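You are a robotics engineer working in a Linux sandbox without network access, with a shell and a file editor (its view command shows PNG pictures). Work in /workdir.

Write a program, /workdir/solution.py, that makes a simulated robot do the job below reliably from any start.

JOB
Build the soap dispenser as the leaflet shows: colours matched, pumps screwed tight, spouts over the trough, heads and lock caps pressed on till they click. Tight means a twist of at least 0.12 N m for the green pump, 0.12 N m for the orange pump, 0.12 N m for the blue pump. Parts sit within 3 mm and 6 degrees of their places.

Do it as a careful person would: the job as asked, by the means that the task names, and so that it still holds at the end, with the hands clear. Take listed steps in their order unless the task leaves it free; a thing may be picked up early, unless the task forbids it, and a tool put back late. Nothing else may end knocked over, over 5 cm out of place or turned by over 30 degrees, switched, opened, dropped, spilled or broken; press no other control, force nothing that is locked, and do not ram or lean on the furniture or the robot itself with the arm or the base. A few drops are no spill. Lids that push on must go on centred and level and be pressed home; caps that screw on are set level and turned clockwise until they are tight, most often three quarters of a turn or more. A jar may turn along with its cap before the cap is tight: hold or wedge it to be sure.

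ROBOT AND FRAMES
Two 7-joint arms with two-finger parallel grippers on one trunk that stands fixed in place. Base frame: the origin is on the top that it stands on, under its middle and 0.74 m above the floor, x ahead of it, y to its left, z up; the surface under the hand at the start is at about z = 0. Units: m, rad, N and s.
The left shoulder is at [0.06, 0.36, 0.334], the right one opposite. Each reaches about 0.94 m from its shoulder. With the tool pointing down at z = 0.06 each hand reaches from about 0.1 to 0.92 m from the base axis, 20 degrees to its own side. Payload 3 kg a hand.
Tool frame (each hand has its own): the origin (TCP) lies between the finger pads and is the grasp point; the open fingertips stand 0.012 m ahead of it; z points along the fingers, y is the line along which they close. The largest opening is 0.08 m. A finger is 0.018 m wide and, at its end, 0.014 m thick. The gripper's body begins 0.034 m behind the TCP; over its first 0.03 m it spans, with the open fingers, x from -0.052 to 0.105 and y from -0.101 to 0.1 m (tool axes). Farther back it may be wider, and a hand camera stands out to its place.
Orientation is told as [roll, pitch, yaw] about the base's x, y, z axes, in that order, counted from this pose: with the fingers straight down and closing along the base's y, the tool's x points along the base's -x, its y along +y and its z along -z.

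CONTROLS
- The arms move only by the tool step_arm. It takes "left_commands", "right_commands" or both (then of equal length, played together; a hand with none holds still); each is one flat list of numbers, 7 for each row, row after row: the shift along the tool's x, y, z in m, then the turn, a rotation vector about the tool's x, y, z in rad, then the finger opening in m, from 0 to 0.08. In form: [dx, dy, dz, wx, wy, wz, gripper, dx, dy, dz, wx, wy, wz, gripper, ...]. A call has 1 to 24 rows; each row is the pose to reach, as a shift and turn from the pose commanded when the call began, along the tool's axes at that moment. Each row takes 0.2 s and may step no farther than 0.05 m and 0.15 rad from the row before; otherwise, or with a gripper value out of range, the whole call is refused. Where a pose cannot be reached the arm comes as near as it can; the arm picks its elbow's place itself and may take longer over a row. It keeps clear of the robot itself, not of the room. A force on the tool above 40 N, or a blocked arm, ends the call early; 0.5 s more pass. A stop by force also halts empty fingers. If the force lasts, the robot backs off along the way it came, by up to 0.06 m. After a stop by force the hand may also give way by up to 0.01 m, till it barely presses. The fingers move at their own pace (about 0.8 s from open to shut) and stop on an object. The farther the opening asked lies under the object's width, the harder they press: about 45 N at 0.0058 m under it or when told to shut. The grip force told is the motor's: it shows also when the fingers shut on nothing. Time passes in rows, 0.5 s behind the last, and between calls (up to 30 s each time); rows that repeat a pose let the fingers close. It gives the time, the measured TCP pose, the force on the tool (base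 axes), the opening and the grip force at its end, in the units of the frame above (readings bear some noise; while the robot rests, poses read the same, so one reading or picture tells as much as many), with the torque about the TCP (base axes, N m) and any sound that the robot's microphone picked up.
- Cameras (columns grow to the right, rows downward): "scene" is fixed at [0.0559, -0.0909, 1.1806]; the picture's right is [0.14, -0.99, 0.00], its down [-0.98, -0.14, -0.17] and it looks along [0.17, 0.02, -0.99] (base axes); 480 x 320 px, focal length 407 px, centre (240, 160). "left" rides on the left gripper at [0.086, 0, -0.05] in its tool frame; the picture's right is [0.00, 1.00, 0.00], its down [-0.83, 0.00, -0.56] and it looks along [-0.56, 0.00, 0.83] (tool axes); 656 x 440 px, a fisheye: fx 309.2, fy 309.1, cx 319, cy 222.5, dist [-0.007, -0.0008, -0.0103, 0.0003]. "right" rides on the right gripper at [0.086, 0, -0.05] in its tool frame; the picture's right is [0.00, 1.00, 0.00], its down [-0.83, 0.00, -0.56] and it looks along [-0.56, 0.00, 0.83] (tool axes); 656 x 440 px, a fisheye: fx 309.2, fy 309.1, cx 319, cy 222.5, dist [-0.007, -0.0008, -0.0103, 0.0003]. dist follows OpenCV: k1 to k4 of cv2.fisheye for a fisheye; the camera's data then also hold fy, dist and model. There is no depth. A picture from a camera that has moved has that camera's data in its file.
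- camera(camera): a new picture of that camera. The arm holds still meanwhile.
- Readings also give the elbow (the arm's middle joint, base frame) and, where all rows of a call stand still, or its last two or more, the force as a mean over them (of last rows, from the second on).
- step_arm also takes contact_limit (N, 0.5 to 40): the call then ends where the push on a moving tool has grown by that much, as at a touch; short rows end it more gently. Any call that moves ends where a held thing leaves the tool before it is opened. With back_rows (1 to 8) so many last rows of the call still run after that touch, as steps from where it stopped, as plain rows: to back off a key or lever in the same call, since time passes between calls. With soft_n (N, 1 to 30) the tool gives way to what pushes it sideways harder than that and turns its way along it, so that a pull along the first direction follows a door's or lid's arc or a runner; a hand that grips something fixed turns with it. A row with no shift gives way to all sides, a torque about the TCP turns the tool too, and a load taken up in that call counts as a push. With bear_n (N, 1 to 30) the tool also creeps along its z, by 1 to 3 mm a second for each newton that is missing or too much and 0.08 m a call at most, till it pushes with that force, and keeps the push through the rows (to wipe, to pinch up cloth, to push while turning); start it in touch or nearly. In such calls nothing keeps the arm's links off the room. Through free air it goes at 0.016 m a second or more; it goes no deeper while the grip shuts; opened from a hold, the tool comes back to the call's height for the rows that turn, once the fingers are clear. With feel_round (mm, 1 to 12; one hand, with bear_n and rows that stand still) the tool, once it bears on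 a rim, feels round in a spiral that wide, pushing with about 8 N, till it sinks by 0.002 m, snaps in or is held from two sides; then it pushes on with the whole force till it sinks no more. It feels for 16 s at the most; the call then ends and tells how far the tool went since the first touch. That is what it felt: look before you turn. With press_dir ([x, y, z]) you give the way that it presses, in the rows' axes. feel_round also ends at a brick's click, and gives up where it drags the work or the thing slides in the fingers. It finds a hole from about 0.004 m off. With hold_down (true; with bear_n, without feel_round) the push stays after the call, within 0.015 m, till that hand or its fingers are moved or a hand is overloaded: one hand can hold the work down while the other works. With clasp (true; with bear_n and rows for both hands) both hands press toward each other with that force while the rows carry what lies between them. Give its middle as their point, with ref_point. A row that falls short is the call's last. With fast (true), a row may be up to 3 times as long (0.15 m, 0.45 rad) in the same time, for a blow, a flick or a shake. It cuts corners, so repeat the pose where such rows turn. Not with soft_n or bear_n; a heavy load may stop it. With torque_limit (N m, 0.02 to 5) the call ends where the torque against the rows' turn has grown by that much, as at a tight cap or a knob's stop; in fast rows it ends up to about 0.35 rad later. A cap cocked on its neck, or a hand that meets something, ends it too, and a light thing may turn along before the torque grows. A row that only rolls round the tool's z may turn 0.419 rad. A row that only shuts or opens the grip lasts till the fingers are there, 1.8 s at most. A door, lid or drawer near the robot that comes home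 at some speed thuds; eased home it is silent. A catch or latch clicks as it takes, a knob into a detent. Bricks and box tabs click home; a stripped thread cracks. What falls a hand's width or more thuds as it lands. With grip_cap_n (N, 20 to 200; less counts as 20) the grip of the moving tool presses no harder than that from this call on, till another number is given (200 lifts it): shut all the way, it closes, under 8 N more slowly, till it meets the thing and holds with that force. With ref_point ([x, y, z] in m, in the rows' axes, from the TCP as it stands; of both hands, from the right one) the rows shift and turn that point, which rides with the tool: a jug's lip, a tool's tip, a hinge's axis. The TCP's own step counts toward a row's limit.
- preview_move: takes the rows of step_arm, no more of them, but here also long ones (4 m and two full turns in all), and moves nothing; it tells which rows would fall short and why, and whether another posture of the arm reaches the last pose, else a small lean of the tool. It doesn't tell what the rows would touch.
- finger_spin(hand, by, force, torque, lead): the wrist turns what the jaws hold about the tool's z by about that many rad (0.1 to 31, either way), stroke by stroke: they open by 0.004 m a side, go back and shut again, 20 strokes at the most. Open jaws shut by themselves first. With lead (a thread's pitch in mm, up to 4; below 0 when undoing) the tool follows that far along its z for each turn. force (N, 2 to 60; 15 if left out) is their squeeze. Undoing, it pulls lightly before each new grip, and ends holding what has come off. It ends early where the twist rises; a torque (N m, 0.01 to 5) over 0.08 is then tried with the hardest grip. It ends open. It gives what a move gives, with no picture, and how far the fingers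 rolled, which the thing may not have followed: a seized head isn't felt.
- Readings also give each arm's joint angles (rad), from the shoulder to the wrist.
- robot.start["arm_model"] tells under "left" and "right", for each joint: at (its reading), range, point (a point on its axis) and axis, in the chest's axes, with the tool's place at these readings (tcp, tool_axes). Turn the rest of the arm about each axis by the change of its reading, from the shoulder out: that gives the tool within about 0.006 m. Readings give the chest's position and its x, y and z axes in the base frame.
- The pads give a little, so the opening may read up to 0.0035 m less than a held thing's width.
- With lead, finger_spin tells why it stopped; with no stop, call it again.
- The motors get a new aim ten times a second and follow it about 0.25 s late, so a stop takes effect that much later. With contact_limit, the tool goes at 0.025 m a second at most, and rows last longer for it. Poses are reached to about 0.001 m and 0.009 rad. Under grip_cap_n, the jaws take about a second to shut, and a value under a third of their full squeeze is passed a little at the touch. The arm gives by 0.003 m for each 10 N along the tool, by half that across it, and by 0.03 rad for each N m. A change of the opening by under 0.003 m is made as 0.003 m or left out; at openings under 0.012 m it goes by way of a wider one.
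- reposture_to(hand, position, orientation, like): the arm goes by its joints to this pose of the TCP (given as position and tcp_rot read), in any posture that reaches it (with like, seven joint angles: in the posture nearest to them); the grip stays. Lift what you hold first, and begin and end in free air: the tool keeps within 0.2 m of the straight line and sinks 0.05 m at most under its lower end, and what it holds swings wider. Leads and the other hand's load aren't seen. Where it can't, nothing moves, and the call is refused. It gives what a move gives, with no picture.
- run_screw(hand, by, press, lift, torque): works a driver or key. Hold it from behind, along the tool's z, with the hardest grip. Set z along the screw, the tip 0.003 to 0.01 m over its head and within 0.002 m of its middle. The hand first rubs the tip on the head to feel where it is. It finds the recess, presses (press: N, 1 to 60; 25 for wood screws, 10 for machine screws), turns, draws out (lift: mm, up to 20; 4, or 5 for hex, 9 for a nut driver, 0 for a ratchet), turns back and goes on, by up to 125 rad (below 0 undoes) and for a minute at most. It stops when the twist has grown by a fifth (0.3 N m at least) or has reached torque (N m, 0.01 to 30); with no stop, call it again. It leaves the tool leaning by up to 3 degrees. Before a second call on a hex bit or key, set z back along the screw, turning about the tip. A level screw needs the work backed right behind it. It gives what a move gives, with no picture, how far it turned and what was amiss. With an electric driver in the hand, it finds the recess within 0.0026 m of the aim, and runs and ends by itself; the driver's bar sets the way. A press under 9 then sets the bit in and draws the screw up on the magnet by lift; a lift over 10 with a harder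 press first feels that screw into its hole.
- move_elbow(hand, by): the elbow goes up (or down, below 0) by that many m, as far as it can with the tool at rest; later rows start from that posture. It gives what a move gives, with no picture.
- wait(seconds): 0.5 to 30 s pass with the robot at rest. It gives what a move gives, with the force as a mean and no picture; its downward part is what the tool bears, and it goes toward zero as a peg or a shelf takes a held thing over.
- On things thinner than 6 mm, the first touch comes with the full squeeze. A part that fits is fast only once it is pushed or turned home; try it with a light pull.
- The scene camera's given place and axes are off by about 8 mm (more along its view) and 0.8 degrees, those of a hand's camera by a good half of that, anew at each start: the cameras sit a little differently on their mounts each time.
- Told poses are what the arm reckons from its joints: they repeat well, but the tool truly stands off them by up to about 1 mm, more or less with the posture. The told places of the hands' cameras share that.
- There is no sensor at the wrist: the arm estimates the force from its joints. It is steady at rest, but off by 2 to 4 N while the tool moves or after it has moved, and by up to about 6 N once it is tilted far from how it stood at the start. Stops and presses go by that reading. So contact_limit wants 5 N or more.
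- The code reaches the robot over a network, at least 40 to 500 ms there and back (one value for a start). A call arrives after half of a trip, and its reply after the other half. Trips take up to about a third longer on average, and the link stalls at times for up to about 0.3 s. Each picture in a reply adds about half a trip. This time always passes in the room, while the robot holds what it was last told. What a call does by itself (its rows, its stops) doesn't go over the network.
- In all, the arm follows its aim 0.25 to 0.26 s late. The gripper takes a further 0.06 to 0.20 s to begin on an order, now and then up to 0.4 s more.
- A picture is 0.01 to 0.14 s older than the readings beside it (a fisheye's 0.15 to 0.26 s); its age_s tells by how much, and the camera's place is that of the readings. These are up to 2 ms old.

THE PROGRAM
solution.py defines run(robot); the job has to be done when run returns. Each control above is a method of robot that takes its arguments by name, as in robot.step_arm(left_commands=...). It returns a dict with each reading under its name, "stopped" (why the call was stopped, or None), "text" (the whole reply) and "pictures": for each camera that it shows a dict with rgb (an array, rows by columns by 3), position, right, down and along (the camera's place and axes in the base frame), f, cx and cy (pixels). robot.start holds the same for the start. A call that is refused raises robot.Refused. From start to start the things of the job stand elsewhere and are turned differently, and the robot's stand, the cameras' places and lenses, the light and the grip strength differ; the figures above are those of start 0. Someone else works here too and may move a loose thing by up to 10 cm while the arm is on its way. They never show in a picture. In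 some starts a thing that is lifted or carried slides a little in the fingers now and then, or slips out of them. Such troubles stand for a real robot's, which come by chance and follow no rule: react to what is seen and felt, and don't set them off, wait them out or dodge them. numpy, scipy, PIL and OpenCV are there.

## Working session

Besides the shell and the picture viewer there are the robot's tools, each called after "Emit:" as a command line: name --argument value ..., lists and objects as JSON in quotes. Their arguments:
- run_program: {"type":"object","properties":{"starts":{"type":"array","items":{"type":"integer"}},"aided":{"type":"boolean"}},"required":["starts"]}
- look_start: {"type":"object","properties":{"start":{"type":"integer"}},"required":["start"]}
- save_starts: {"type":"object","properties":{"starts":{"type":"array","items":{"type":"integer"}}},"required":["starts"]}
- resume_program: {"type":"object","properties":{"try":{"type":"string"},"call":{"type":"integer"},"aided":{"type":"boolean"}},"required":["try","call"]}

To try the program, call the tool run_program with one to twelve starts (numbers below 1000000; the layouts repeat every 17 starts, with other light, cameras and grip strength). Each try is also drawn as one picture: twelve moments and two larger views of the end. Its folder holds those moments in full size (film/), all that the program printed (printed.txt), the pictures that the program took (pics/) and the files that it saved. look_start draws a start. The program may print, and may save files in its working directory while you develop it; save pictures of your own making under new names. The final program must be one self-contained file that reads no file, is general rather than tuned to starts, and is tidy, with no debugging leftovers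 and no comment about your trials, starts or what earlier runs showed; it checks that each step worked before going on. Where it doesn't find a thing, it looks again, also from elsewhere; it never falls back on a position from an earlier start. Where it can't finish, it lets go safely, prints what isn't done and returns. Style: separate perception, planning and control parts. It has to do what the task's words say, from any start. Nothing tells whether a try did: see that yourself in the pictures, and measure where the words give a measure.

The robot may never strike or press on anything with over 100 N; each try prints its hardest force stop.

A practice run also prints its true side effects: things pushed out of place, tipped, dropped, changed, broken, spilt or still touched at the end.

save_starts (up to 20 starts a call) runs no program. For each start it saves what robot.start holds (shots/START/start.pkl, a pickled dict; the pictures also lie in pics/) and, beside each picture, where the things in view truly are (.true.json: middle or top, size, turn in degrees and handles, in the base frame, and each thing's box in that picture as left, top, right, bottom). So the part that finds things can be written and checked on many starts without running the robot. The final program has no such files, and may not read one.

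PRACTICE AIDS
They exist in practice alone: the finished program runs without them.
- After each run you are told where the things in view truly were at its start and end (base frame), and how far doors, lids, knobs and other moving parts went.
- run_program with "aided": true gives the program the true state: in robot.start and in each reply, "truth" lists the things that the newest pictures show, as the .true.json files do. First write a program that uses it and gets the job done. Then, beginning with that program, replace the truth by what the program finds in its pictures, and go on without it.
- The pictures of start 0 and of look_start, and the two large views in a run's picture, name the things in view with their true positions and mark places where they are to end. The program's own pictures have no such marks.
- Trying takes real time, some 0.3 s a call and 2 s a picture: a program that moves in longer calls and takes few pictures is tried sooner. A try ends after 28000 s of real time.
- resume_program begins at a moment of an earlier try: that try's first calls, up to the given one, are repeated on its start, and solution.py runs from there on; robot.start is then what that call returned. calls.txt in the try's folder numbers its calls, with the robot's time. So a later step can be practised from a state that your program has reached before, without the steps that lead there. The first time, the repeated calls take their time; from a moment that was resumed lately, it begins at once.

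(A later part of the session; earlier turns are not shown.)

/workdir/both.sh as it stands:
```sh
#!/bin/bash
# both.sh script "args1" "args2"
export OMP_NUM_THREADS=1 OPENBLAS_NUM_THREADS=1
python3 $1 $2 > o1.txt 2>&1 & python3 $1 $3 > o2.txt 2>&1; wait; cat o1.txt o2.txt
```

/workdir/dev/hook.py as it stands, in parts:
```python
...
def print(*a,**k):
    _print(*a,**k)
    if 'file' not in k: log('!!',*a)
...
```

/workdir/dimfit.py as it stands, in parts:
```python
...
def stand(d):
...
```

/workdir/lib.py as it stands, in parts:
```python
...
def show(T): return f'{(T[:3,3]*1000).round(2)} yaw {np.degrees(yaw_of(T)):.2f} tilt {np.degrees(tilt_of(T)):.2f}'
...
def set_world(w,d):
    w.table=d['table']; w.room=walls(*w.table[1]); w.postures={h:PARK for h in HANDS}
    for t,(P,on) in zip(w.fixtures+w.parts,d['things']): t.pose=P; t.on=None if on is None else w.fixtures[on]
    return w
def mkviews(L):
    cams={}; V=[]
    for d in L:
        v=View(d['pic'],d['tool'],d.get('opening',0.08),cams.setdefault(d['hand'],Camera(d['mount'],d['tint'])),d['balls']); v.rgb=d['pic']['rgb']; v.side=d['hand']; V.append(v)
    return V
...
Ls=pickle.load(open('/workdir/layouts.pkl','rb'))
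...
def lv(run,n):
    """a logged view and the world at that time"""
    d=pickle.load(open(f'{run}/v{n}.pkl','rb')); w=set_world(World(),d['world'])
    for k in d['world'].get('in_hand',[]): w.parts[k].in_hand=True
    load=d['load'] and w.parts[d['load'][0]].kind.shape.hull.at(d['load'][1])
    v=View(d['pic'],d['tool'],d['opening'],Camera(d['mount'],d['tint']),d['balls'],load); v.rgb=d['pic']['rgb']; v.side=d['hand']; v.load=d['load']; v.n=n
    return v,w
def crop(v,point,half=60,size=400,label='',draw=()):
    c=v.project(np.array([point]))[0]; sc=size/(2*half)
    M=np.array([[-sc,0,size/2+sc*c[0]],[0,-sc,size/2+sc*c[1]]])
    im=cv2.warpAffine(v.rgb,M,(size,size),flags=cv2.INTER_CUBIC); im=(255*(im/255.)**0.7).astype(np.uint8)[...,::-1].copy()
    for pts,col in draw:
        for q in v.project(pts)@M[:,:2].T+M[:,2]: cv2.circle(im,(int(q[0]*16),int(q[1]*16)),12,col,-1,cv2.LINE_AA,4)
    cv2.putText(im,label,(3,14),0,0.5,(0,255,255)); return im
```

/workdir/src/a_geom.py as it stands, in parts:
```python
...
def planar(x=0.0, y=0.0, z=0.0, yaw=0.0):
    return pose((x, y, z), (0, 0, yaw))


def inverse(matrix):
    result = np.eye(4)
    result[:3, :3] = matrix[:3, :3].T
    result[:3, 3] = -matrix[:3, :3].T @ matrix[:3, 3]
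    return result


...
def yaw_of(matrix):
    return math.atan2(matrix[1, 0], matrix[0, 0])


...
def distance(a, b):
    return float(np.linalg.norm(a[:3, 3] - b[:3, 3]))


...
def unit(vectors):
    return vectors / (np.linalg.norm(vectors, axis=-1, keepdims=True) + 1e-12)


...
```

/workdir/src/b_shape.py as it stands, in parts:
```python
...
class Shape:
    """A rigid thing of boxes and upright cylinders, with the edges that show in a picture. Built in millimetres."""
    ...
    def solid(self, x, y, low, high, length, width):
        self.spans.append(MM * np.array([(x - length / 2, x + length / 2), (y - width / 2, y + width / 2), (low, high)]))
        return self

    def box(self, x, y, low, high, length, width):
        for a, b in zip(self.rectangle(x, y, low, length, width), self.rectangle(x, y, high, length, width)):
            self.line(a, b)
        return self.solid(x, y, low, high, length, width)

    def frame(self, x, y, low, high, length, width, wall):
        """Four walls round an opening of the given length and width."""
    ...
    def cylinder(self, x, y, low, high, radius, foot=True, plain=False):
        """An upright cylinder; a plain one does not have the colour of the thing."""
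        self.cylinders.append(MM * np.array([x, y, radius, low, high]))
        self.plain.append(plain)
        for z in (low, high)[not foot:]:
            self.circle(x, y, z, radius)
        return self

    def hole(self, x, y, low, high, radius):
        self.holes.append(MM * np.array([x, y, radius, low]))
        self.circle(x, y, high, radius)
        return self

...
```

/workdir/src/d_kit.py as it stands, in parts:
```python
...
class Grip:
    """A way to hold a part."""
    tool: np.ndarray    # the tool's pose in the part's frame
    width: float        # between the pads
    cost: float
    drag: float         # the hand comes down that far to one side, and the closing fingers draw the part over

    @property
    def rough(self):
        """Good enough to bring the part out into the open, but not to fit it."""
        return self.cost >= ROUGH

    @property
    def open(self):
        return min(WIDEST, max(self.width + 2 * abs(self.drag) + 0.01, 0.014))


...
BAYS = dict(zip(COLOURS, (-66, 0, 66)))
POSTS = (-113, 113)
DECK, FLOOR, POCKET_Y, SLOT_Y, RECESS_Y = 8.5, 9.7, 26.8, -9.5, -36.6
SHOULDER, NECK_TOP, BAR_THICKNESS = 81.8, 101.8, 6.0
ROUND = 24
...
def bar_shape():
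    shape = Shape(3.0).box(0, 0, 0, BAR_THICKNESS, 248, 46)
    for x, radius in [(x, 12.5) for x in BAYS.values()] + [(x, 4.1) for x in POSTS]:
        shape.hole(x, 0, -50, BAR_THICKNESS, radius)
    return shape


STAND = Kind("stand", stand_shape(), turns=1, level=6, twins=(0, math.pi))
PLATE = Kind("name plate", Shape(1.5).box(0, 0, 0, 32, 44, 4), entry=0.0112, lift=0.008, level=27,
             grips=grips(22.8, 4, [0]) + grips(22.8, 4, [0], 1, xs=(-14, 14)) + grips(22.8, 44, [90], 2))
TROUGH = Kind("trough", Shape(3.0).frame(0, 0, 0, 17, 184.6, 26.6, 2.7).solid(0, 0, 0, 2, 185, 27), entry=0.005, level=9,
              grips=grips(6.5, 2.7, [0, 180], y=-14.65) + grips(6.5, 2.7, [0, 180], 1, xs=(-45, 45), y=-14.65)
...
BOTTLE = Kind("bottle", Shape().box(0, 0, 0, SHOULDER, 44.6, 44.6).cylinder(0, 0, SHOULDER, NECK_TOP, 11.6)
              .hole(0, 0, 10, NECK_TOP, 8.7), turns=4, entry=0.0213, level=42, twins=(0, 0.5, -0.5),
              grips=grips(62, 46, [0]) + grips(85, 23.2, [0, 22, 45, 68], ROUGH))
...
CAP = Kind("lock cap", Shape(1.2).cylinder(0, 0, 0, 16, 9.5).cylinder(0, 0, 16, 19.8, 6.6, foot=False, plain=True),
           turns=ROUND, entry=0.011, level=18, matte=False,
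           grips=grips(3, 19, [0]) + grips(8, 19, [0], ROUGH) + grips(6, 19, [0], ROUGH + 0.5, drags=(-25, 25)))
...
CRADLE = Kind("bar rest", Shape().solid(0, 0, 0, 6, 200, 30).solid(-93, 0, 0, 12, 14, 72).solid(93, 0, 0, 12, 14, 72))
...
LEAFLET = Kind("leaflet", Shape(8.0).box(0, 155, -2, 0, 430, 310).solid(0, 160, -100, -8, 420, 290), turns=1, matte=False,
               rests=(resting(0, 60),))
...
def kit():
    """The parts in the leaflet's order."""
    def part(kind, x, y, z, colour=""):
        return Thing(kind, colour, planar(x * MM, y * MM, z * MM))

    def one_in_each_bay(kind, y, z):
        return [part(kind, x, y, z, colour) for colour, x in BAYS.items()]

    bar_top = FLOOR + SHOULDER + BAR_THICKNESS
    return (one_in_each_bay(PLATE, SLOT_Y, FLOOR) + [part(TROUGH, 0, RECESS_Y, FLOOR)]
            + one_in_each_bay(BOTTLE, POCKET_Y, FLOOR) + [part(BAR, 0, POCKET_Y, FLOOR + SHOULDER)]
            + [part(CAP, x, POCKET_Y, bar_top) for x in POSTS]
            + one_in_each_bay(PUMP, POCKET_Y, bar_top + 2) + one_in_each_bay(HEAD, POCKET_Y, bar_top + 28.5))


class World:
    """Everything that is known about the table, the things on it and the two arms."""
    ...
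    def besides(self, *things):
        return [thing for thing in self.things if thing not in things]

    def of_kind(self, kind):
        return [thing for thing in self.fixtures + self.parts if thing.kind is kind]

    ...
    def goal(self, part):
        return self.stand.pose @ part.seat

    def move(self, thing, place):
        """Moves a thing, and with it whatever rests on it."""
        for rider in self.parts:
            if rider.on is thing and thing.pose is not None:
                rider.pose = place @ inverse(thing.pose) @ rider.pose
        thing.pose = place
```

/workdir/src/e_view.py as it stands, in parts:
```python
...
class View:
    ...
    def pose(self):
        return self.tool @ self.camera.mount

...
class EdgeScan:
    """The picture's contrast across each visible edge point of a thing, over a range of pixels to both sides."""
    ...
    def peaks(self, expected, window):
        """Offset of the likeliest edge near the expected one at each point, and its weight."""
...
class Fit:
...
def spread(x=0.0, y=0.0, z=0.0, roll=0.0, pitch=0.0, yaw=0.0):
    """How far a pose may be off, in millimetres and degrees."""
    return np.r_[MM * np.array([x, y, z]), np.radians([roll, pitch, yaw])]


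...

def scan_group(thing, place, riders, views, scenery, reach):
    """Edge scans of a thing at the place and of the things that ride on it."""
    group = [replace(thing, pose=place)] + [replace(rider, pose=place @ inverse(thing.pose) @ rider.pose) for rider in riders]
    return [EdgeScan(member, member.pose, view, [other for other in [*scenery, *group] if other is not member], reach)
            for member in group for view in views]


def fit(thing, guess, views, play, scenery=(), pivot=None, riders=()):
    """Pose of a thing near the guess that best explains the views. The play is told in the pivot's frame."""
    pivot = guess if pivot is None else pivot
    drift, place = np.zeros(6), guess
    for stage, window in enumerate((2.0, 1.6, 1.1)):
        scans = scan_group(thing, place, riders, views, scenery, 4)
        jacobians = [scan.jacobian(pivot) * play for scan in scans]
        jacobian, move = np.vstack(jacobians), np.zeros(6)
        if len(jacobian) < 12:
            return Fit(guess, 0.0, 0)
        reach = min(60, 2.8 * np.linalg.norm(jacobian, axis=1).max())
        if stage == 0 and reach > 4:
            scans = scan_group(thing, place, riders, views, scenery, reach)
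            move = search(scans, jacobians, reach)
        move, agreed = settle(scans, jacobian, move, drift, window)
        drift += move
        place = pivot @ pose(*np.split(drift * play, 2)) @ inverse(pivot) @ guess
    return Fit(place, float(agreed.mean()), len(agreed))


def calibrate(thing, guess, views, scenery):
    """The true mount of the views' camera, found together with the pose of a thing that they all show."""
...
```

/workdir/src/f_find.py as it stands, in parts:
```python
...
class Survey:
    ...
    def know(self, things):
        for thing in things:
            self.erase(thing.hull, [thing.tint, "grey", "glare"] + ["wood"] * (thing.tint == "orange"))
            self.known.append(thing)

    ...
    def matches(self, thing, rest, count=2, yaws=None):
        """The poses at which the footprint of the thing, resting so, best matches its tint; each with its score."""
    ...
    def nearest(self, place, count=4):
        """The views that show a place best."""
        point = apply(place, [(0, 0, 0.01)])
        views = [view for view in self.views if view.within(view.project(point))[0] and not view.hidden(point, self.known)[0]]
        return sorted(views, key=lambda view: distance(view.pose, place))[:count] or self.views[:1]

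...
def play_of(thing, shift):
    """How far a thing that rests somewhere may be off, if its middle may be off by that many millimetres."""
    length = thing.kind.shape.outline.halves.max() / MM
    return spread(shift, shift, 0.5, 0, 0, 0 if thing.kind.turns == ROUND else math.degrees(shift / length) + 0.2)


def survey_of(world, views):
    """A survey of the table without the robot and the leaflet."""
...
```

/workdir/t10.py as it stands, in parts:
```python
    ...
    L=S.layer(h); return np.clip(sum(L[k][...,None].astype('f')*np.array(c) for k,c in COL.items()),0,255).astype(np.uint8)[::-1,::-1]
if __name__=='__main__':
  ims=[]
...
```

View /workdir/pics/a.png

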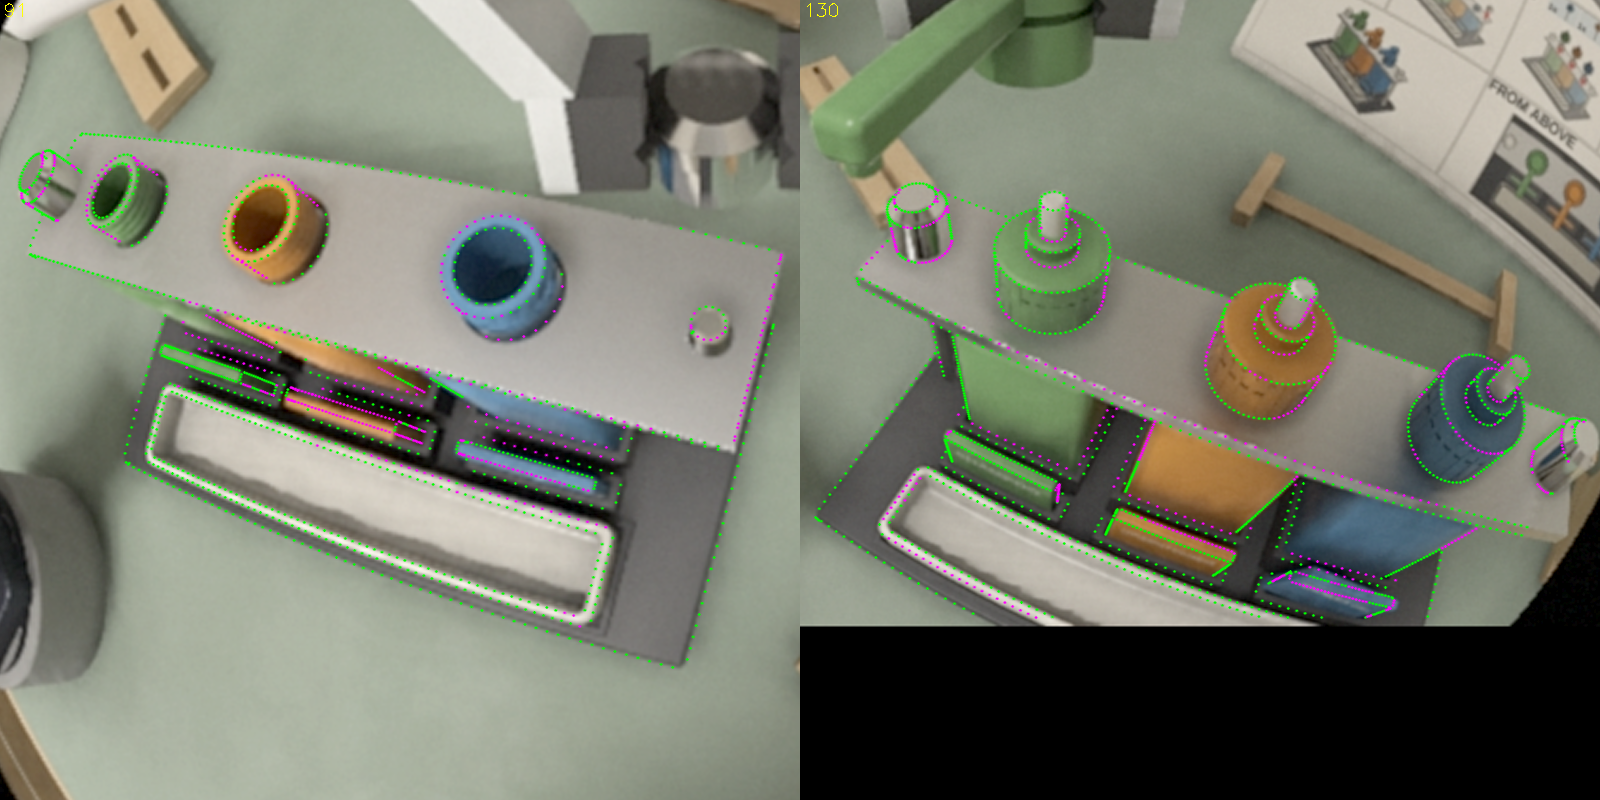

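```bash
cd /workdir; cat > t33.py <<'E'
from lib import *
# refine dims: parts seated in the stand, many views
run='runs/026_start5'
def load(ns):
    out=[]
    for n in ns:
        v,w=lv(run,n)
        if v.load: w.parts[v.load[0]].in_hand=True
        out.append((v,w))
    return out
def refine(label,VW,k,make,x0,play=spread(1,1,0.01,0,0,0.5),iters=3,fixed=None):
    w=VW[-1][1]; views=[v for v,_ in VW]; x=np.array(x0,float)
    R=[p for p in VW[0][1].parts if p.seated and not p.in_hand]; w0=VW[0][1]
    S=fit(w0.stand,w0.stand.pose,views,spread(1,1,0.5,0.1,0.1,0.4),w0.besides(w0.stand)); w0.move(w0.stand,S.pose)
    for p in R: p.pose=w0.goal(p)
    part=w0.stand if k is None else w0.parts[k]; sc=w0.besides(part); P=part.pose
    def score(x,P):
        t=replace(part,kind=replace(part.kind,shape=make(*x))); tot=[];
        f=fit(t,P,views,play,sc)
        for v in views:
            s=EdgeScan(t,f.pose,v,sc,4); o,st=s.peaks(np.zeros(len(s.points)),1.6); tot.append((st>0.15)*np.exp(-0.5*(o/0.7)**2))
        return np.concatenate(tot).mean(),f.pose
    best,P=score(x,P); print(label,'stand z',round(S.pose[2,3]*1000,2),'start',round(best,3))
    for step in (1.0,0.5,0.25)[:iters]:
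        for i in range(len(x)):
            for sg in (1,-1):
                while True:
                    y=x.copy(); y[i]+=sg*step; s,Q=score(y,P)
                    if s>best+0.001: best,x,P=s,y,Q
                    else: break
    print('  ',x.round(2).tolist(),round(best,3),show(inverse(w0.goal(part) if k is not None else S.pose)@P),flush=True)
def bar(L,W,lo,hi,r,r2):
    s=Shape(3.0).box(0,0,lo,hi,L,W)
    for x,rad in [(x,r) for x in BAYS.values()]+[(x,r2) for x in POSTS]: s.hole(x,0,-50,hi,rad)
    return s
def bottle(W,sh,top,r,b): return Shape().box(0,0,0,sh,W,W).cylinder(0,0,sh,top,r).hole(0,0,10,top,b)
def pump(r,lo,h,r2,h2,r3,h3): return Shape(1.5).cylinder(0,0,lo,h,r).cylinder(0,0,h,h2,r2).cylinder(0,0,h2,h3,r3,plain=True)
def plate(L,W,h): return Shape(1.5).box(0,0,0,h,L,W)
def cap(r,lo,h,r2,h2): return Shape(1.2).cylinder(0,0,lo,h,r).cylinder(0,0,h,h2,r2,foot=False,plain=True)
def trough(L,W,wall,h): return Shape(3.0).frame(0,0,0,h,L,W,wall).solid(0,0,0,2,185,27)
if __name__=='__main__':
  if sys.argv[1]=='a':
    refine('bar',load([89,90,91,92,96,97,101,102,105,107]),7,bar,[248,46,0,6,12.5,4.1])
    refine('bottle',load([83,84,87,91,92,96]),5,bottle,[44.6,81.8,101.8,11.6,8.7])
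    refine('bottle',load([83,84,87,91,92,96,97,101,102]),6,bottle,[44.6,81.8,101.8,11.6,8.7])
    refine('plate',load([67,74,75,78,79,91,92,96,101,105,106]),2,plate,[44,4,32],spread(1,1,0.01,2,2,1))
  else:
    refine('pump',load([130,131,134,135]),11,pump,[16,0,19,7.3,25,3.5,36.5])
    refine('pump',load([130,131,134,135,138]),12,pump,[16,0,19,7.3,25,3.5,36.5])
    refine('cap',load([96,97,101,102,105,106,107]),8,cap,[9.5,0,16,6.6,19.8])
    refine('cap',load([96,97,101,102,105,106,107]),9,cap,[9.5,0,16,6.6,19.8])
    refine('trough',load([74,75,78,79,91,92,96,101,105,106]),3,trough,[184.6,26.6,2.7,17])
E
./both.sh t33.py a b
```

```text
bar stand z 0.16 start 0.618
   [248.25, 46.25, 1.25, 7.0, 10.5, 3.1] 0.714 [-0.03  0.27  0.01] yaw 0.05 tilt 0.00
bottle stand z 0.14 start 0.253
   [44.6, 81.8, 102.8, 11.6, 8.7] 0.353 [ 0.06 -0.51  0.  ] yaw 0.02 tilt 0.00
bottle stand z 0.24 start 0.285
   [44.85, 82.3, 103.05, 11.6, 8.7] 0.355 [-0.08  0.47  0.  ] yaw -1.39 tilt 0.00
plate stand z 0.28 start 0.639
   [43.25, 4.0, 33.0] 0.692 [0.02 0.64 0.  ] yaw -0.14 tilt 1.60
pump stand z -0.33 start 0.48
   [16.0, 1.0, 20.0, 7.3, 26.0, 3.5, 37.0] 0.554 [ 0.51 -0.31  0.  ] yaw -0.00 tilt 0.00
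pump stand z -0.28 start 0.611
   [16.0, 1.0, 20.0, 7.55, 26.0, 3.5, 37.0] 0.698 [-0.37 -0.51  0.01] yaw -0.00 tilt 0.00
cap stand z -0.52 start 0.482
   [9.5, 3.0, 18.5, 6.35, 21.8] 0.695 [-0.39  0.22  0.01] yaw 0.00 tilt 0.00
cap stand z -0.52 start 0.555
   [9.5, 2.0, 17.75, 6.35, 21.3] 0.712 [-0.1   0.11  0.01] yaw -0.00 tilt 0.00
trough stand z 0.11 start 0.765
   [184.6, 26.6, 2.95, 17.25] 0.791 [-0.1   0.24  0.  ] yaw 0.19 tilt 0.00
```

```bash
cd /workdir; python - <<'E'
s=open('src/d_kit.py').read()
s=s.replace("8.5, 9.7, 26.8, -9.5, -36.6","8.5, 10.2, 26.8, -9.5, -36.6").replace("81.8, 101.8, 6.0","82.3, 102.4, 6.0")
s=s.replace("box(0, 0, 0, BAR_THICKNESS, 248, 46)","box(0, 0, 0, BAR_THICKNESS, 248.3, 46.2)")
s=s.replace('Shape(1.5).box(0, 0, 0, 32, 44, 4), entry=0.0112','Shape(1.5).box(0, 0, 0.3, 32.3, 43.4, 4), entry=0.0107')
s=s.replace("entry=0.0213","entry=0.0208").replace(".frame(0, 0, 0, 17, 184.6, 26.6, 2.7)",".frame(0, 0, 0, 16.9, 184.6, 26.5, 2.85)")
s=s.replace("part(CAP, x, POCKET_Y, bar_top)","part(CAP, x, POCKET_Y, bar_top + 0.3)").replace("bar_top + 2)","bar_top + 1.8)")
s=s.replace('''    def of_kind(self, kind):''','''    @property
    def seated(self):
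        return [part for part in self.parts if part.seated]

    def of_kind(self, kind):''')
open('src/d_kit.py','w').write(s)
E
cat > t34.py <<'E'
from lib import *
# support of true and of false assembly fits
run=sys.argv[1]; rng=np.random.default_rng(0)
def sh(T): return '['+' '.join(f'{x:5.1f}' for x in T[:3,3]*1000)+f'|{np.degrees(yaw_of(T)):5.1f}]'
for n in range(int(sys.argv[2]),int(sys.argv[3])):
    v,w=lv(run,n); ref=w.stand.pose
    if distance(v.pose,ref)>0.3: continue
    if v.load: w.parts[v.load[0]].in_hand=True
    R=[p for p in w.parts if p.seated and not p.in_hand]
    for p in R: p.pose=w.goal(p)
    b=fit(w.stand,ref,[v],play_of(w.stand,3),w.besides(w.stand,*R),ref,R); F=[]
    for k in range(4):
        a=rng.uniform(0,7); r=rng.uniform(0.025,0.08); G=ref@planar(r*math.cos(a),r*math.sin(a),0,rng.normal()*0.1)
        F.append(fit(w.stand,G,[v],play_of(w.stand,7),w.besides(w.stand,*R),G,R))
    print(n,v.side[0],len(R),f'{sh(inverse(ref)@b.pose)} {b.support:.2f}/{b.count:4d}  false',*[f'{f.support:.2f}/{f.count}' for f in F])
E
./both.sh t34.py "runs/026_start5 33 90" "runs/026_start5 90 140"
```

```text
33 r 0 [  0.0   0.0   0.0|  0.0] 0.00/   0  false 0.00/0 0.00/0 0.00/0 0.00/0
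34 r 0 [  0.0   0.0   0.0|  0.0] 0.00/   0  false 0.00/0 0.00/0 0.03/37 0.00/0
35 r 0 [ -0.1   0.3  -0.7|  0.1] 0.90/ 547  false 0.25/544 0.44/348 0.26/537 0.25/535
36 r 0 [ -0.4   0.1   0.1|  0.0] 0.74/ 465  false 0.65/493 0.20/563 0.17/485 0.31/438
39 r 1 [  0.3  -0.3  -0.3|  0.0] 0.89/ 613  false 0.18/727 0.22/875 0.37/623 0.57/658
40 r 1 [ -0.3   0.1   0.6|  0.0] 0.84/ 419  false 0.24/381 0.14/477 0.12/667 0.15/589
45 l 1 [  0.4   0.4  -0.0| -0.2] 0.91/ 903  false 0.55/831 0.24/733 0.25/1030 0.27/975
58 r 1 [ -0.0   0.2  -0.5|  0.1] 0.87/ 617  false 0.13/733 0.12/722 0.58/659 0.60/670
59 r 1 [ -0.1   0.3   0.4|  0.0] 0.81/ 429  false 0.73/423 0.15/620 0.16/568 0.64/437
62 r 2 [ -0.2  -0.3  -0.5|  0.0] 0.74/1069  false 0.50/1072 0.37/1052 0.43/1073 0.22/1068
63 r 2 [ -0.5  -0.2   0.6|  0.1] 0.59/ 811  false 0.20/656 0.22/609 0.22/644 0.21/577
66 r 3 [  0.7   0.2  -0.8| -0.1] 0.91/ 314  false 0.15/532 0.07/302 0.34/170 0.19/437
67 r 3 [ -0.6   0.6   0.7| -0.1] 0.65/ 497  false 0.28/535 0.31/542 0.23/615 0.12/475
71 l 4 [  0.2  -1.0  -0.7| -0.1] 0.65/ 399  false 0.56/213 0.40/502 0.16/335 0.51/132
74 l 5 [ -1.2  -0.0   0.1| -0.2] 0.68/ 742  false 0.19/780 0.18/860 0.14/981 0.13/1013
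75 l 5 [ -0.2  -0.1  -0.4|  0.2] 0.62/ 494  false 0.22/576 0.21/616 0.12/722 0.10/653
78 l 6 [ -3.0   0.9  -0.8|  0.1] 0.66/ 753  false 0.15/780 0.10/958 0.46/763 0.18/815
79 l 6 [ -0.4  -0.7  -0.4|  0.2] 0.52/ 488  false 0.31/641 0.49/465 0.17/569 0.32/422
80 l 7 [ -0.4   0.7  -0.6| -0.7] 0.62/ 739  false 0.19/881 0.14/886 0.32/639 0.20/640
81 l 7 [  0.2  -0.5  -0.4| -0.2] 0.57/ 287  false 0.62/55 0.38/239 0.49/102 0.23/314
82 l 7 [  0.9   0.4  -0.0| -0.3] 0.97/  75  false 0.26/222 0.88/80 0.00/0 0.30/256
83 l 7 [  0.3  -0.5  -0.6| -0.2] 0.65/ 575  false 0.32/584 0.11/891 0.16/607 0.24/549
84 l 7 [ -0.1   0.5  -0.1|  0.1] 0.98/ 144  false 0.88/154 0.79/136 0.15/274 0.68/114
86 l 8 [ -1.0   3.4   0.2| -1.2] 0.56/ 176  false 0.52/75 0.63/73 0.35/244 0.31/254
87 l 8 [  0.9  -0.6  -0.3| -0.1] 0.75/ 426  false 0.34/460 0.29/355 0.23/375 0.44/440
88 l 8 [  0.7  -1.1  -0.4| -0.3] 0.67/ 262  false 0.28/388 0.13/113 0.38/200 0.39/279
89 r 9 [ -1.6   1.0  -0.5|  0.3] 0.71/1309  false 0.35/839 0.40/1247 0.41/1276 0.70/1313
90 r 9 [ -1.2   0.9  -0.1|  0.2] 0.65/ 658  false 0.40/237 0.27/338 0.26/220 0.22/338
91 r 9 [ -2.1   1.1   0.3|  0.2] 0.72/1538  false 0.41/1516 0.17/1386 0.17/1494 0.18/1492
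92 r 9 [  0.0   0.2   0.1|  0.1] 0.77/1375  false 0.17/1323 0.18/1070 0.20/1339 0.20/1336
96 r 10 [  0.1   0.3   0.6| -0.0] 0.71/1269  false 0.35/1312 0.15/1163 0.19/1351 0.21/1082
97 l 11 [ -0.3   0.0   1.1| -0.3] 0.68/1491  false 0.24/1841 0.18/1737 0.52/1426 0.27/1254
101 l 11 [ -0.3  -0.1   1.0| -0.0] 0.71/1517  false 0.23/1484 0.23/1380 0.18/1544 0.27/1447
102 l 12 [ -0.1   0.0  -0.0| -0.0] 0.67/1784  false 0.32/1088 0.19/1993 0.21/1397 0.15/1175
105 l 12 [ -1.1  -0.0   0.5|  0.2] 0.73/1216  false 0.21/472 0.19/866 0.28/1714 0.37/1351
106 l 12 [ -0.4   0.4   0.9| -0.0] 0.57/1032  false 0.28/1510 0.22/1344 0.20/1260 0.37/1165
107 l 13 [  0.2  -0.2  -0.0| -0.1] 0.60/ 985  false 0.35/923 0.22/1522 0.22/1032 0.16/1137
112 l 12 [  0.4   6.2  -0.1|  0.0] 0.70/1286  false 0.45/1317 0.25/1119 0.45/1319 0.21/1467
126 l 12 [ -1.3   5.9  -0.9| -0.0] 0.59/ 579  false 0.33/517 0.14/545 0.24/559 0.27/590
127 l 13 [  1.4   7.8  -0.3| -0.3] 0.58/1016  false 0.24/1507 0.38/1086 0.26/1402 0.12/1083
130 r 13 [  1.6   3.5  -1.8| -2.5] 0.71/1872  false 0.70/1871 0.24/1960 0.15/890 0.15/755
131 r 13 [ -0.1  -0.1  -0.0| -0.2] 0.63/1570  false 0.15/1799 0.14/1874 0.23/342 0.15/431
134 r 14 [ -0.3  -0.3   0.1| -0.2] 0.71/1725  false 0.14/1582 0.19/1551 0.16/1575 0.19/1514
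135 r 14 [  0.1   0.1   0.4| -0.1] 0.62/1662  false 0.16/1663 0.12/1485 0.23/1556 0.13/1375
138 l 15 [ -0.1   0.3   0.1| -0.3] 0.53/1616  false 0.37/1619 0.32/1616 0.22/1578 0.23/1444
139 l 15 [  0.2  -2.7   0.6| -0.1] 0.49/1560  false 0.27/1532 0.18/1425 0.24/1366 0.18/1050
```

```bash
cd /workdir; python - <<'E'
s=open('src/e_view.py').read()
s=s.replace('''    return Fit(place, float(agreed.mean()), len(agreed))


def calibrate''','''    return Fit(place, support_of(agreed, np.vstack([scan.pull for scan in scans]) @ pivot[:3, :3]), len(agreed))


def calibrate''')
s=s.replace('''def scan_group(''','''def support_of(agreed, pulls):
    """The share of edge points that agree, where those that fix the thing lengthwise count as much as those across."""
    weights = unit(pulls)[:, :2] ** 2
    shares = (agreed @ weights + 3 * agreed.mean()) / (weights.sum(0) + 3)
    global LAST; LAST=(agreed.mean(),*shares)
    return float(np.sqrt(shares.prod()))


def scan_group(''')
open('src/e_view.py','w').write(s)
s=open('t34.py').read()
s=s.replace("; F=[]","; F=[]; T=np.round(lib.LAST,2) if b.count else 0").replace("from lib import *","from lib import *\nimport lib")
s=s.replace("F.append(fit(w.stand,G,[v],play_of(w.stand,7),w.besides(w.stand,*R),G,R))","G=ref@planar(r*np.sign(math.cos(a)) if k else 0.066,0,0,0) if k<2 else G; f=fit(w.stand,G,[v],play_of(w.stand,7),w.besides(w.stand,*R),G,R); F+=[f'{f.support:.2f}({lib.LAST[1]:.2f},{lib.LAST[2]:.2f})/{f.count}']*(distance(f.pose,ref)>0.008)")
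s=s.replace("""  false',*[f'{f.support:.2f}/{f.count}' for f in F])""",""" {T} false',*F)""").replace("{sh(inverse(ref)@b.pose)} ","")
open('t34.py','w').write(s)
E
./both.sh t34.py "runs/026_start5 35 88" "runs/026_start5 88 140"
```

```text
35 r 0 0.91/ 547 [0.9  0.96 0.87] false 0.78(0.76,0.80)/350 0.78(0.75,0.81)/350 0.17(0.16,0.18)/554 0.77(0.74,0.80)/349
36 r 0 0.72/ 465 [0.74 0.72 0.72] false 0.58(0.50,0.67)/336 0.55(0.45,0.67)/334 0.14(0.08,0.24)/536 0.18(0.19,0.17)/487
39 r 1 0.91/ 613 [0.89 0.98 0.84] false 0.59(0.65,0.54)/657 0.60(0.65,0.55)/656 0.17(0.18,0.16)/721 0.14(0.15,0.14)/739
40 r 1 0.82/ 419 [0.84 0.79 0.84] false 0.69(0.60,0.78)/433 0.54(0.41,0.73)/336 0.12(0.10,0.16)/480 0.45(0.39,0.51)/428
45 l 1 0.91/ 903 [0.91 0.93 0.9 ] false 0.53(0.51,0.57)/888 0.57(0.61,0.53)/831 0.49(0.35,0.68)/901 0.31(0.32,0.30)/901
58 r 1 0.88/ 617 [0.87 0.91 0.84] false 0.59(0.62,0.57)/659 0.64(0.52,0.77)/474 0.16(0.13,0.20)/852 0.15(0.14,0.16)/862
59 r 1 0.79/ 429 [0.81 0.78 0.81] false 0.71(0.65,0.77)/424 0.71(0.65,0.76)/424 0.16(0.08,0.30)/534 0.10(0.09,0.11)/563
62 r 2 0.73/1069 [0.74 0.8  0.66] false 0.36(0.36,0.36)/1052 0.36(0.37,0.35)/1052 0.37(0.37,0.36)/1052 0.37(0.26,0.51)/1072
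63 r 2 0.61/ 811 [0.59 0.71 0.52] false 0.30(0.28,0.33)/800 0.31(0.29,0.33)/737 0.30(0.21,0.43)/631 0.25(0.15,0.41)/846
66 r 3 0.89/ 314 [0.91 0.85 0.94] false 0.47(0.45,0.48)/393 0.47(0.46,0.48)/393 0.35(0.34,0.37)/297 0.35(0.34,0.35)/327
67 r 3 0.61/ 497 [0.65 0.72 0.51] false 0.38(0.44,0.34)/534 0.45(0.53,0.38)/294 0.15(0.12,0.20)/644 0.21(0.20,0.21)/274
71 l 4 0.59/ 399 [0.65 0.5  0.71] false 0.50(0.31,0.80)/189 0.32(0.26,0.38)/584 0.15(0.18,0.13)/661 0.34(0.42,0.28)/170
74 l 5 0.70/ 742 [0.68 0.77 0.64] false 0.24(0.15,0.40)/551 0.21(0.21,0.22)/519 0.14(0.13,0.16)/1052
75 l 5 0.55/ 494 [0.62 0.44 0.67] false 0.32(0.24,0.42)/574 0.32(0.25,0.42)/580 0.18(0.19,0.18)/511 0.37(0.26,0.53)/337
78 l 6 0.66/ 753 [0.66 0.7  0.63] false 0.16(0.10,0.27)/801 0.17(0.11,0.27)/774 0.12(0.09,0.17)/944 0.11(0.09,0.13)/991
79 l 6 0.49/ 488 [0.52 0.44 0.54] false 0.14(0.06,0.37)/532 0.16(0.07,0.37)/603 0.16(0.16,0.16)/437 0.13(0.10,0.16)/465
80 l 7 0.62/ 739 [0.62 0.69 0.55] false 0.19(0.13,0.28)/946 0.18(0.13,0.25)/947 0.25(0.20,0.32)/705 0.24(0.26,0.23)/804
81 l 7 0.58/ 287 [0.57 0.61 0.56] false 0.27(0.20,0.35)/330 0.35(0.26,0.47)/256 0.14(0.10,0.21)/373 0.59(0.56,0.62)/94
82 l 7 0.91/  75 [0.97 0.84 0.99] false 0.89(0.94,0.85)/70 0.83(0.78,0.88)/64 0.96(0.96,0.95)/65 0.01(0.00,0.04)/404
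83 l 7 0.62/ 575 [0.65 0.6  0.64] false 0.29(0.21,0.39)/579 0.21(0.12,0.36)/600 0.18(0.10,0.33)/537 0.32(0.39,0.26)/434
84 l 7 0.96/ 144 [0.98 0.93 0.98] false 0.53(0.31,0.89)/119 0.61(0.41,0.92)/135 0.45(0.47,0.42)/131 0.14(0.17,0.11)/324
86 l 8 0.50/ 176 [0.56 0.39 0.64] false 0.29(0.23,0.36)/146 0.28(0.24,0.33)/113 0.31(0.27,0.36)/166 0.56(0.56,0.57)/108
87 l 8 0.68/ 426 [0.75 0.54 0.87] false 0.39(0.28,0.55)/318 0.47(0.32,0.69)/369 0.26(0.27,0.25)/273 0.24(0.15,0.38)/577
88 l 8 0.67/ 262 [0.67 0.59 0.75] false 0.43(0.52,0.36)/70 0.38(0.42,0.35)/70 0.33(0.30,0.36)/285 0.38(0.39,0.38)/81
89 r 9 0.67/1309 [0.71 0.63 0.72] false 0.30(0.19,0.46)/1185 0.27(0.20,0.38)/1064 0.18(0.18,0.17)/1519 0.22(0.24,0.20)/1508
90 r 9 0.59/ 658 [0.65 0.5  0.69] false 0.23(0.25,0.22)/408 0.26(0.28,0.25)/526 0.51(0.56,0.46)/200 0.49(0.54,0.44)/201
91 r 9 0.75/1538 [0.72 0.81 0.69] false 0.28(0.22,0.38)/1489 0.30(0.22,0.41)/1485 0.24(0.25,0.23)/1378 0.32(0.22,0.46)/1513
92 r 9 0.78/1375 [0.77 0.81 0.76] false 0.26(0.16,0.44)/1456 0.33(0.27,0.42)/1346 0.34(0.20,0.59)/1368 0.29(0.24,0.36)/1364
96 r 10 0.71/1269 [0.71 0.72 0.7 ] false 0.32(0.21,0.49)/1230 0.26(0.14,0.46)/1353 0.19(0.21,0.17)/614 0.23(0.17,0.31)/732
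97 l 11 0.63/1491 [0.68 0.56 0.7 ] false 0.33(0.29,0.39)/1582 0.26(0.24,0.29)/1372 0.23(0.20,0.25)/1287 0.29(0.29,0.30)/1255
101 l 11 0.67/1517 [0.71 0.61 0.74] false 0.34(0.31,0.38)/1474 0.34(0.30,0.38)/1475 0.33(0.27,0.41)/1461 0.32(0.22,0.47)/1524
102 l 12 0.67/1784 [0.67 0.69 0.65] false 0.29(0.21,0.39)/1799 0.27(0.15,0.47)/1209 0.18(0.15,0.21)/1911 0.29(0.18,0.47)/1820
105 l 12 0.74/1216 [0.73 0.75 0.73] false 0.21(0.13,0.34)/1601 0.21(0.13,0.33)/1601 0.26(0.17,0.41)/1434 0.22(0.13,0.36)/1513
106 l 12 0.59/1032 [0.57 0.57 0.62] false 0.23(0.15,0.35)/1517 0.30(0.25,0.36)/633 0.18(0.11,0.29)/1189 0.29(0.21,0.39)/299
107 l 13 0.58/ 985 [0.6  0.55 0.61] false 0.18(0.13,0.26)/1370 0.26(0.18,0.37)/580 0.18(0.16,0.20)/731 0.12(0.09,0.16)/1494
112 l 12 0.68/1286 [0.7  0.65 0.71] false 0.25(0.14,0.44)/1285 0.37(0.25,0.56)/1302 0.32(0.19,0.54)/1317 0.23(0.17,0.30)/1416
126 l 12 0.55/ 579 [0.59 0.45 0.66] false 0.20(0.08,0.54)/490 0.39(0.30,0.50)/446 0.16(0.18,0.15)/679 0.16(0.09,0.28)/604
127 l 13 0.53/1016 [0.58 0.47 0.61] false 0.18(0.12,0.27)/1607 0.19(0.12,0.30)/1440 0.17(0.10,0.27)/959 0.11(0.06,0.20)/1149
130 r 13 0.70/1872 [0.71 0.67 0.73] false 0.21(0.15,0.30)/1318 0.22(0.16,0.30)/1318 0.11(0.09,0.13)/1344 0.12(0.12,0.12)/1558
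131 r 13 0.60/1570 [0.63 0.52 0.71] false 0.24(0.19,0.29)/1162 0.23(0.18,0.29)/1165 0.24(0.24,0.25)/1744 0.16(0.11,0.22)/1879
134 r 14 0.70/1725 [0.71 0.67 0.73] false 0.24(0.16,0.37)/1765 0.14(0.11,0.19)/1771 0.16(0.10,0.27)/1705
135 r 14 0.60/1662 [0.62 0.54 0.66] false 0.22(0.12,0.39)/1697 0.22(0.12,0.38)/1675 0.24(0.14,0.42)/1655 0.17(0.15,0.19)/1390
138 l 15 0.50/1616 [0.53 0.45 0.56] false 0.19(0.10,0.35)/1584 0.24(0.16,0.37)/1581 0.13(0.10,0.18)/1694 0.15(0.11,0.21)/1490
139 l 15 0.44/1560 [0.49 0.37 0.53] false 0.20(0.12,0.35)/1466 0.19(0.16,0.23)/1428 0.20(0.11,0.36)/1188
```

```bash
cd /workdir; sed -i '/global LAST/d' src/e_view.py; cat > t35.py <<'E'
from lib import *
# all cap candidates of a survey
for run in sys.argv[1:]:
    i=int(run.split('start')[1]); d=pickle.load(open(f'{run}/locate1.pkl','rb')); V=mkviews(d['views']); w=set_world(World(),d['after'])
    caps=w.of_kind(CAP); S=survey_of(w,V); S.know([t for t in w.things if t not in caps and t.kind is not LEAFLET and t.kind is not CRADLE])
    print(run,[ (P[:2,3]*1000).round().tolist() for k,c,P in Ls[i%17] if k=='lock cap'])
    ims=[]
    for sc,P in S.matches(caps[0],np.eye(4),6):
        f=S.fit(caps[0],P); v=S.nearest(P)
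        print(f'   {sc:.2f} {f.support:.2f}/{f.count}',(f.pose[:2,3]*1000).round(),[round(distance(u.pose,P),2) for u in v])
        ims.append(crop(v[0],f.pose[:3,3]+(0,0,0.01),25,200,f'{i} {sc:.2f} {f.support:.2f}'))
    while len(ims)<6: ims.append(ims[0]*0)
    cv2.imwrite(f'pics/cap{i}.png',np.hstack(ims))
E
ls runs/02[2-6]*/locate1.pkl; ./both.sh t35.py "runs/022_start6 runs/022_start30 runs/022_start26 runs/022_start27 runs/026_start0" "runs/022_start28 runs/022_start29 runs/022_start31 runs/022_start32 runs/022_start33 runs/026_start5"; python -c "
import cv2,numpy as np
cv2.imwrite('pics/a.png',np.vstack([cv2.imread(f'pics/cap{i}.png') for i in (6,30,26,28,33)]))"
```

```text
runs/022_start26/locate1.pkl
runs/022_start27/locate1.pkl
runs/022_start28/locate1.pkl
runs/022_start29/locate1.pkl
runs/022_start30/locate1.pkl
runs/022_start31/locate1.pkl
runs/022_start32/locate1.pkl
runs/022_start33/locate1.pkl
runs/022_start6/locate1.pkl
runs/026_start0/locate1.pkl
runs/026_start5/locate1.pkl
runs/022_start6 [[436.0, 491.0], [116.0, 469.0]]
   0.45 0.54/287 [717. 175.] [0.92, 0.98]
   0.36 0.40/456 [552. 586.] [0.39, 0.56, 0.71, 0.79]
   0.35 0.49/553 [548. 553.] [0.4, 0.53, 0.56, 0.7]
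   0.23 0.31/396 [597. 647.] [0.62, 0.82, 1.22, 1.26]
   0.21 0.79/515 [436. 492.] [0.36, 0.4, 0.47, 0.51]
   0.18 0.55/520 [553. 269.] [0.38, 0.56, 0.57, 0.68]
runs/022_start30 [[185.0, 208.0], [68.0, 61.0]]
   0.47 0.61/243 [700. -89.] [0.78, 0.85]
   0.45 0.72/529 [69. 60.] [0.36, 0.36, 0.38, 0.49]
   0.39 0.79/494 [186. 207.] [0.3, 0.39, 0.39, 0.45]
runs/022_start26 [[168.0, 610.0]]
   0.29 0.71/494 [167. 610.] [0.35, 0.43, 0.5, 0.69]
   0.20 0.73/543 [389. 389.] [0.42, 0.46, 0.49, 0.53]
   0.09 0.45/441 [  71. 1036.] [0.65, 0.89, 0.95]
   0.09 0.50/587 [ 169. 1038.] [0.6, 0.87, 0.93, 0.98]
runs/022_start27 [[242.0, -320.0]]
   0.35 0.73/523 [ 204. -180.] [0.32, 0.4, 0.42, 0.45]
   0.34 0.67/541 [ 243. -320.] [0.31, 0.4, 0.42, 0.44]
runs/026_start0 [[261.0, 46.0]]
   0.49 0.74/560 [  96. -142.] [0.34, 0.38, 0.44, 0.5]
   0.46 0.75/497 [260.  46.] [0.33, 0.37, 0.39, 0.67]
   0.11 0.38/86 [ 699. -386.] [0.46]
runs/022_start28 [[195.0, -37.0]]
   0.42 0.78/540 [196. -37.] [0.38, 0.38, 0.43, 0.44]
   0.32 0.83/552 [227. -98.] [0.37, 0.4, 0.41, 0.44]
   0.21 0.56/288 [738. 106.] [0.55, 0.88]
   0.21 0.65/432 [749. 151.] [0.55, 0.8, 0.87]
   0.19 0.41/483 [ 529. -376.] [0.37, 0.42, 0.67, 0.75]
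   0.19 0.56/156 [ 730. -381.] [0.76, 0.83]
runs/022_start29 [[461.0, -381.0]]
   0.48 0.64/571 [ 168. -423.] [0.34, 0.37, 0.41, 0.47]
   0.32 0.68/527 [ 461. -381.] [0.37, 0.43, 0.45, 0.65]
   0.13 0.37/145 [ 697. -457.] [0.48]
runs/022_start31 [[322.0, -120.0]]
   0.46 0.76/568 [230. 321.] [0.35, 0.4, 0.42, 0.45]
   0.38 0.41/501 [513. -68.] [0.37, 0.4, 0.49, 0.72]
   0.31 0.50/492 [508. -29.] [0.36, 0.42, 0.47, 0.67]
   0.24 0.78/523 [ 323. -119.] [0.32, 0.39, 0.39, 0.42]
   0.21 0.49/457 [520.  66.] [0.37, 0.42, 0.48, 0.59]
   0.19 0.56/552 [516.  25.] [0.36, 0.44, 0.45, 0.62]
runs/022_start32 [[225.0, -6.0], [111.0, -12.0]]
   0.47 0.74/518 [111. -13.] [0.34, 0.35, 0.47, 0.47]
   0.40 0.75/535 [225.  -6.] [0.3, 0.36, 0.4, 0.43]
   0.27 0.42/289 [ -71. -920.] [0.78, 0.93]
   0.21 0.32/378 [ -11. -931.] [0.66, 0.76, 0.91]
   0.20 0.31/289 [ -35. -921.] [0.77, 0.92]
   0.13 0.44/289 [ -76. -898.] [0.77, 0.92]
runs/022_start33 [[113.0, 218.0]]
   0.43 0.67/561 [113. 218.] [0.36, 0.48, 0.5, 0.59]
   0.37 0.70/564 [214. 333.] [0.31, 0.42, 0.59, 0.62]
   0.12 0.32/143 [-72. 481.] [0.43]
   0.08 0.53/441 [  84. 1036.] [0.62, 0.86, 0.95]
runs/026_start5 [[160.0, 88.0]]
   0.41 0.67/450 [ 395. -215.] [0.34, 0.35, 0.44, 0.66]
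   0.34 0.77/521 [161.  87.] [0.35, 0.35, 0.39, 0.4]
   0.17 0.27/281 [-71. 636.] [0.6, 0.79]
   0.16 0.30/282 [-71. 652.] [0.61, 0.8]
   0.12 0.39/504 [-72.  69.] [0.41, 0.47, 0.67, 0.79]
   0.11 0.52/286 [-65. 724.] [0.65, 0.83]
```

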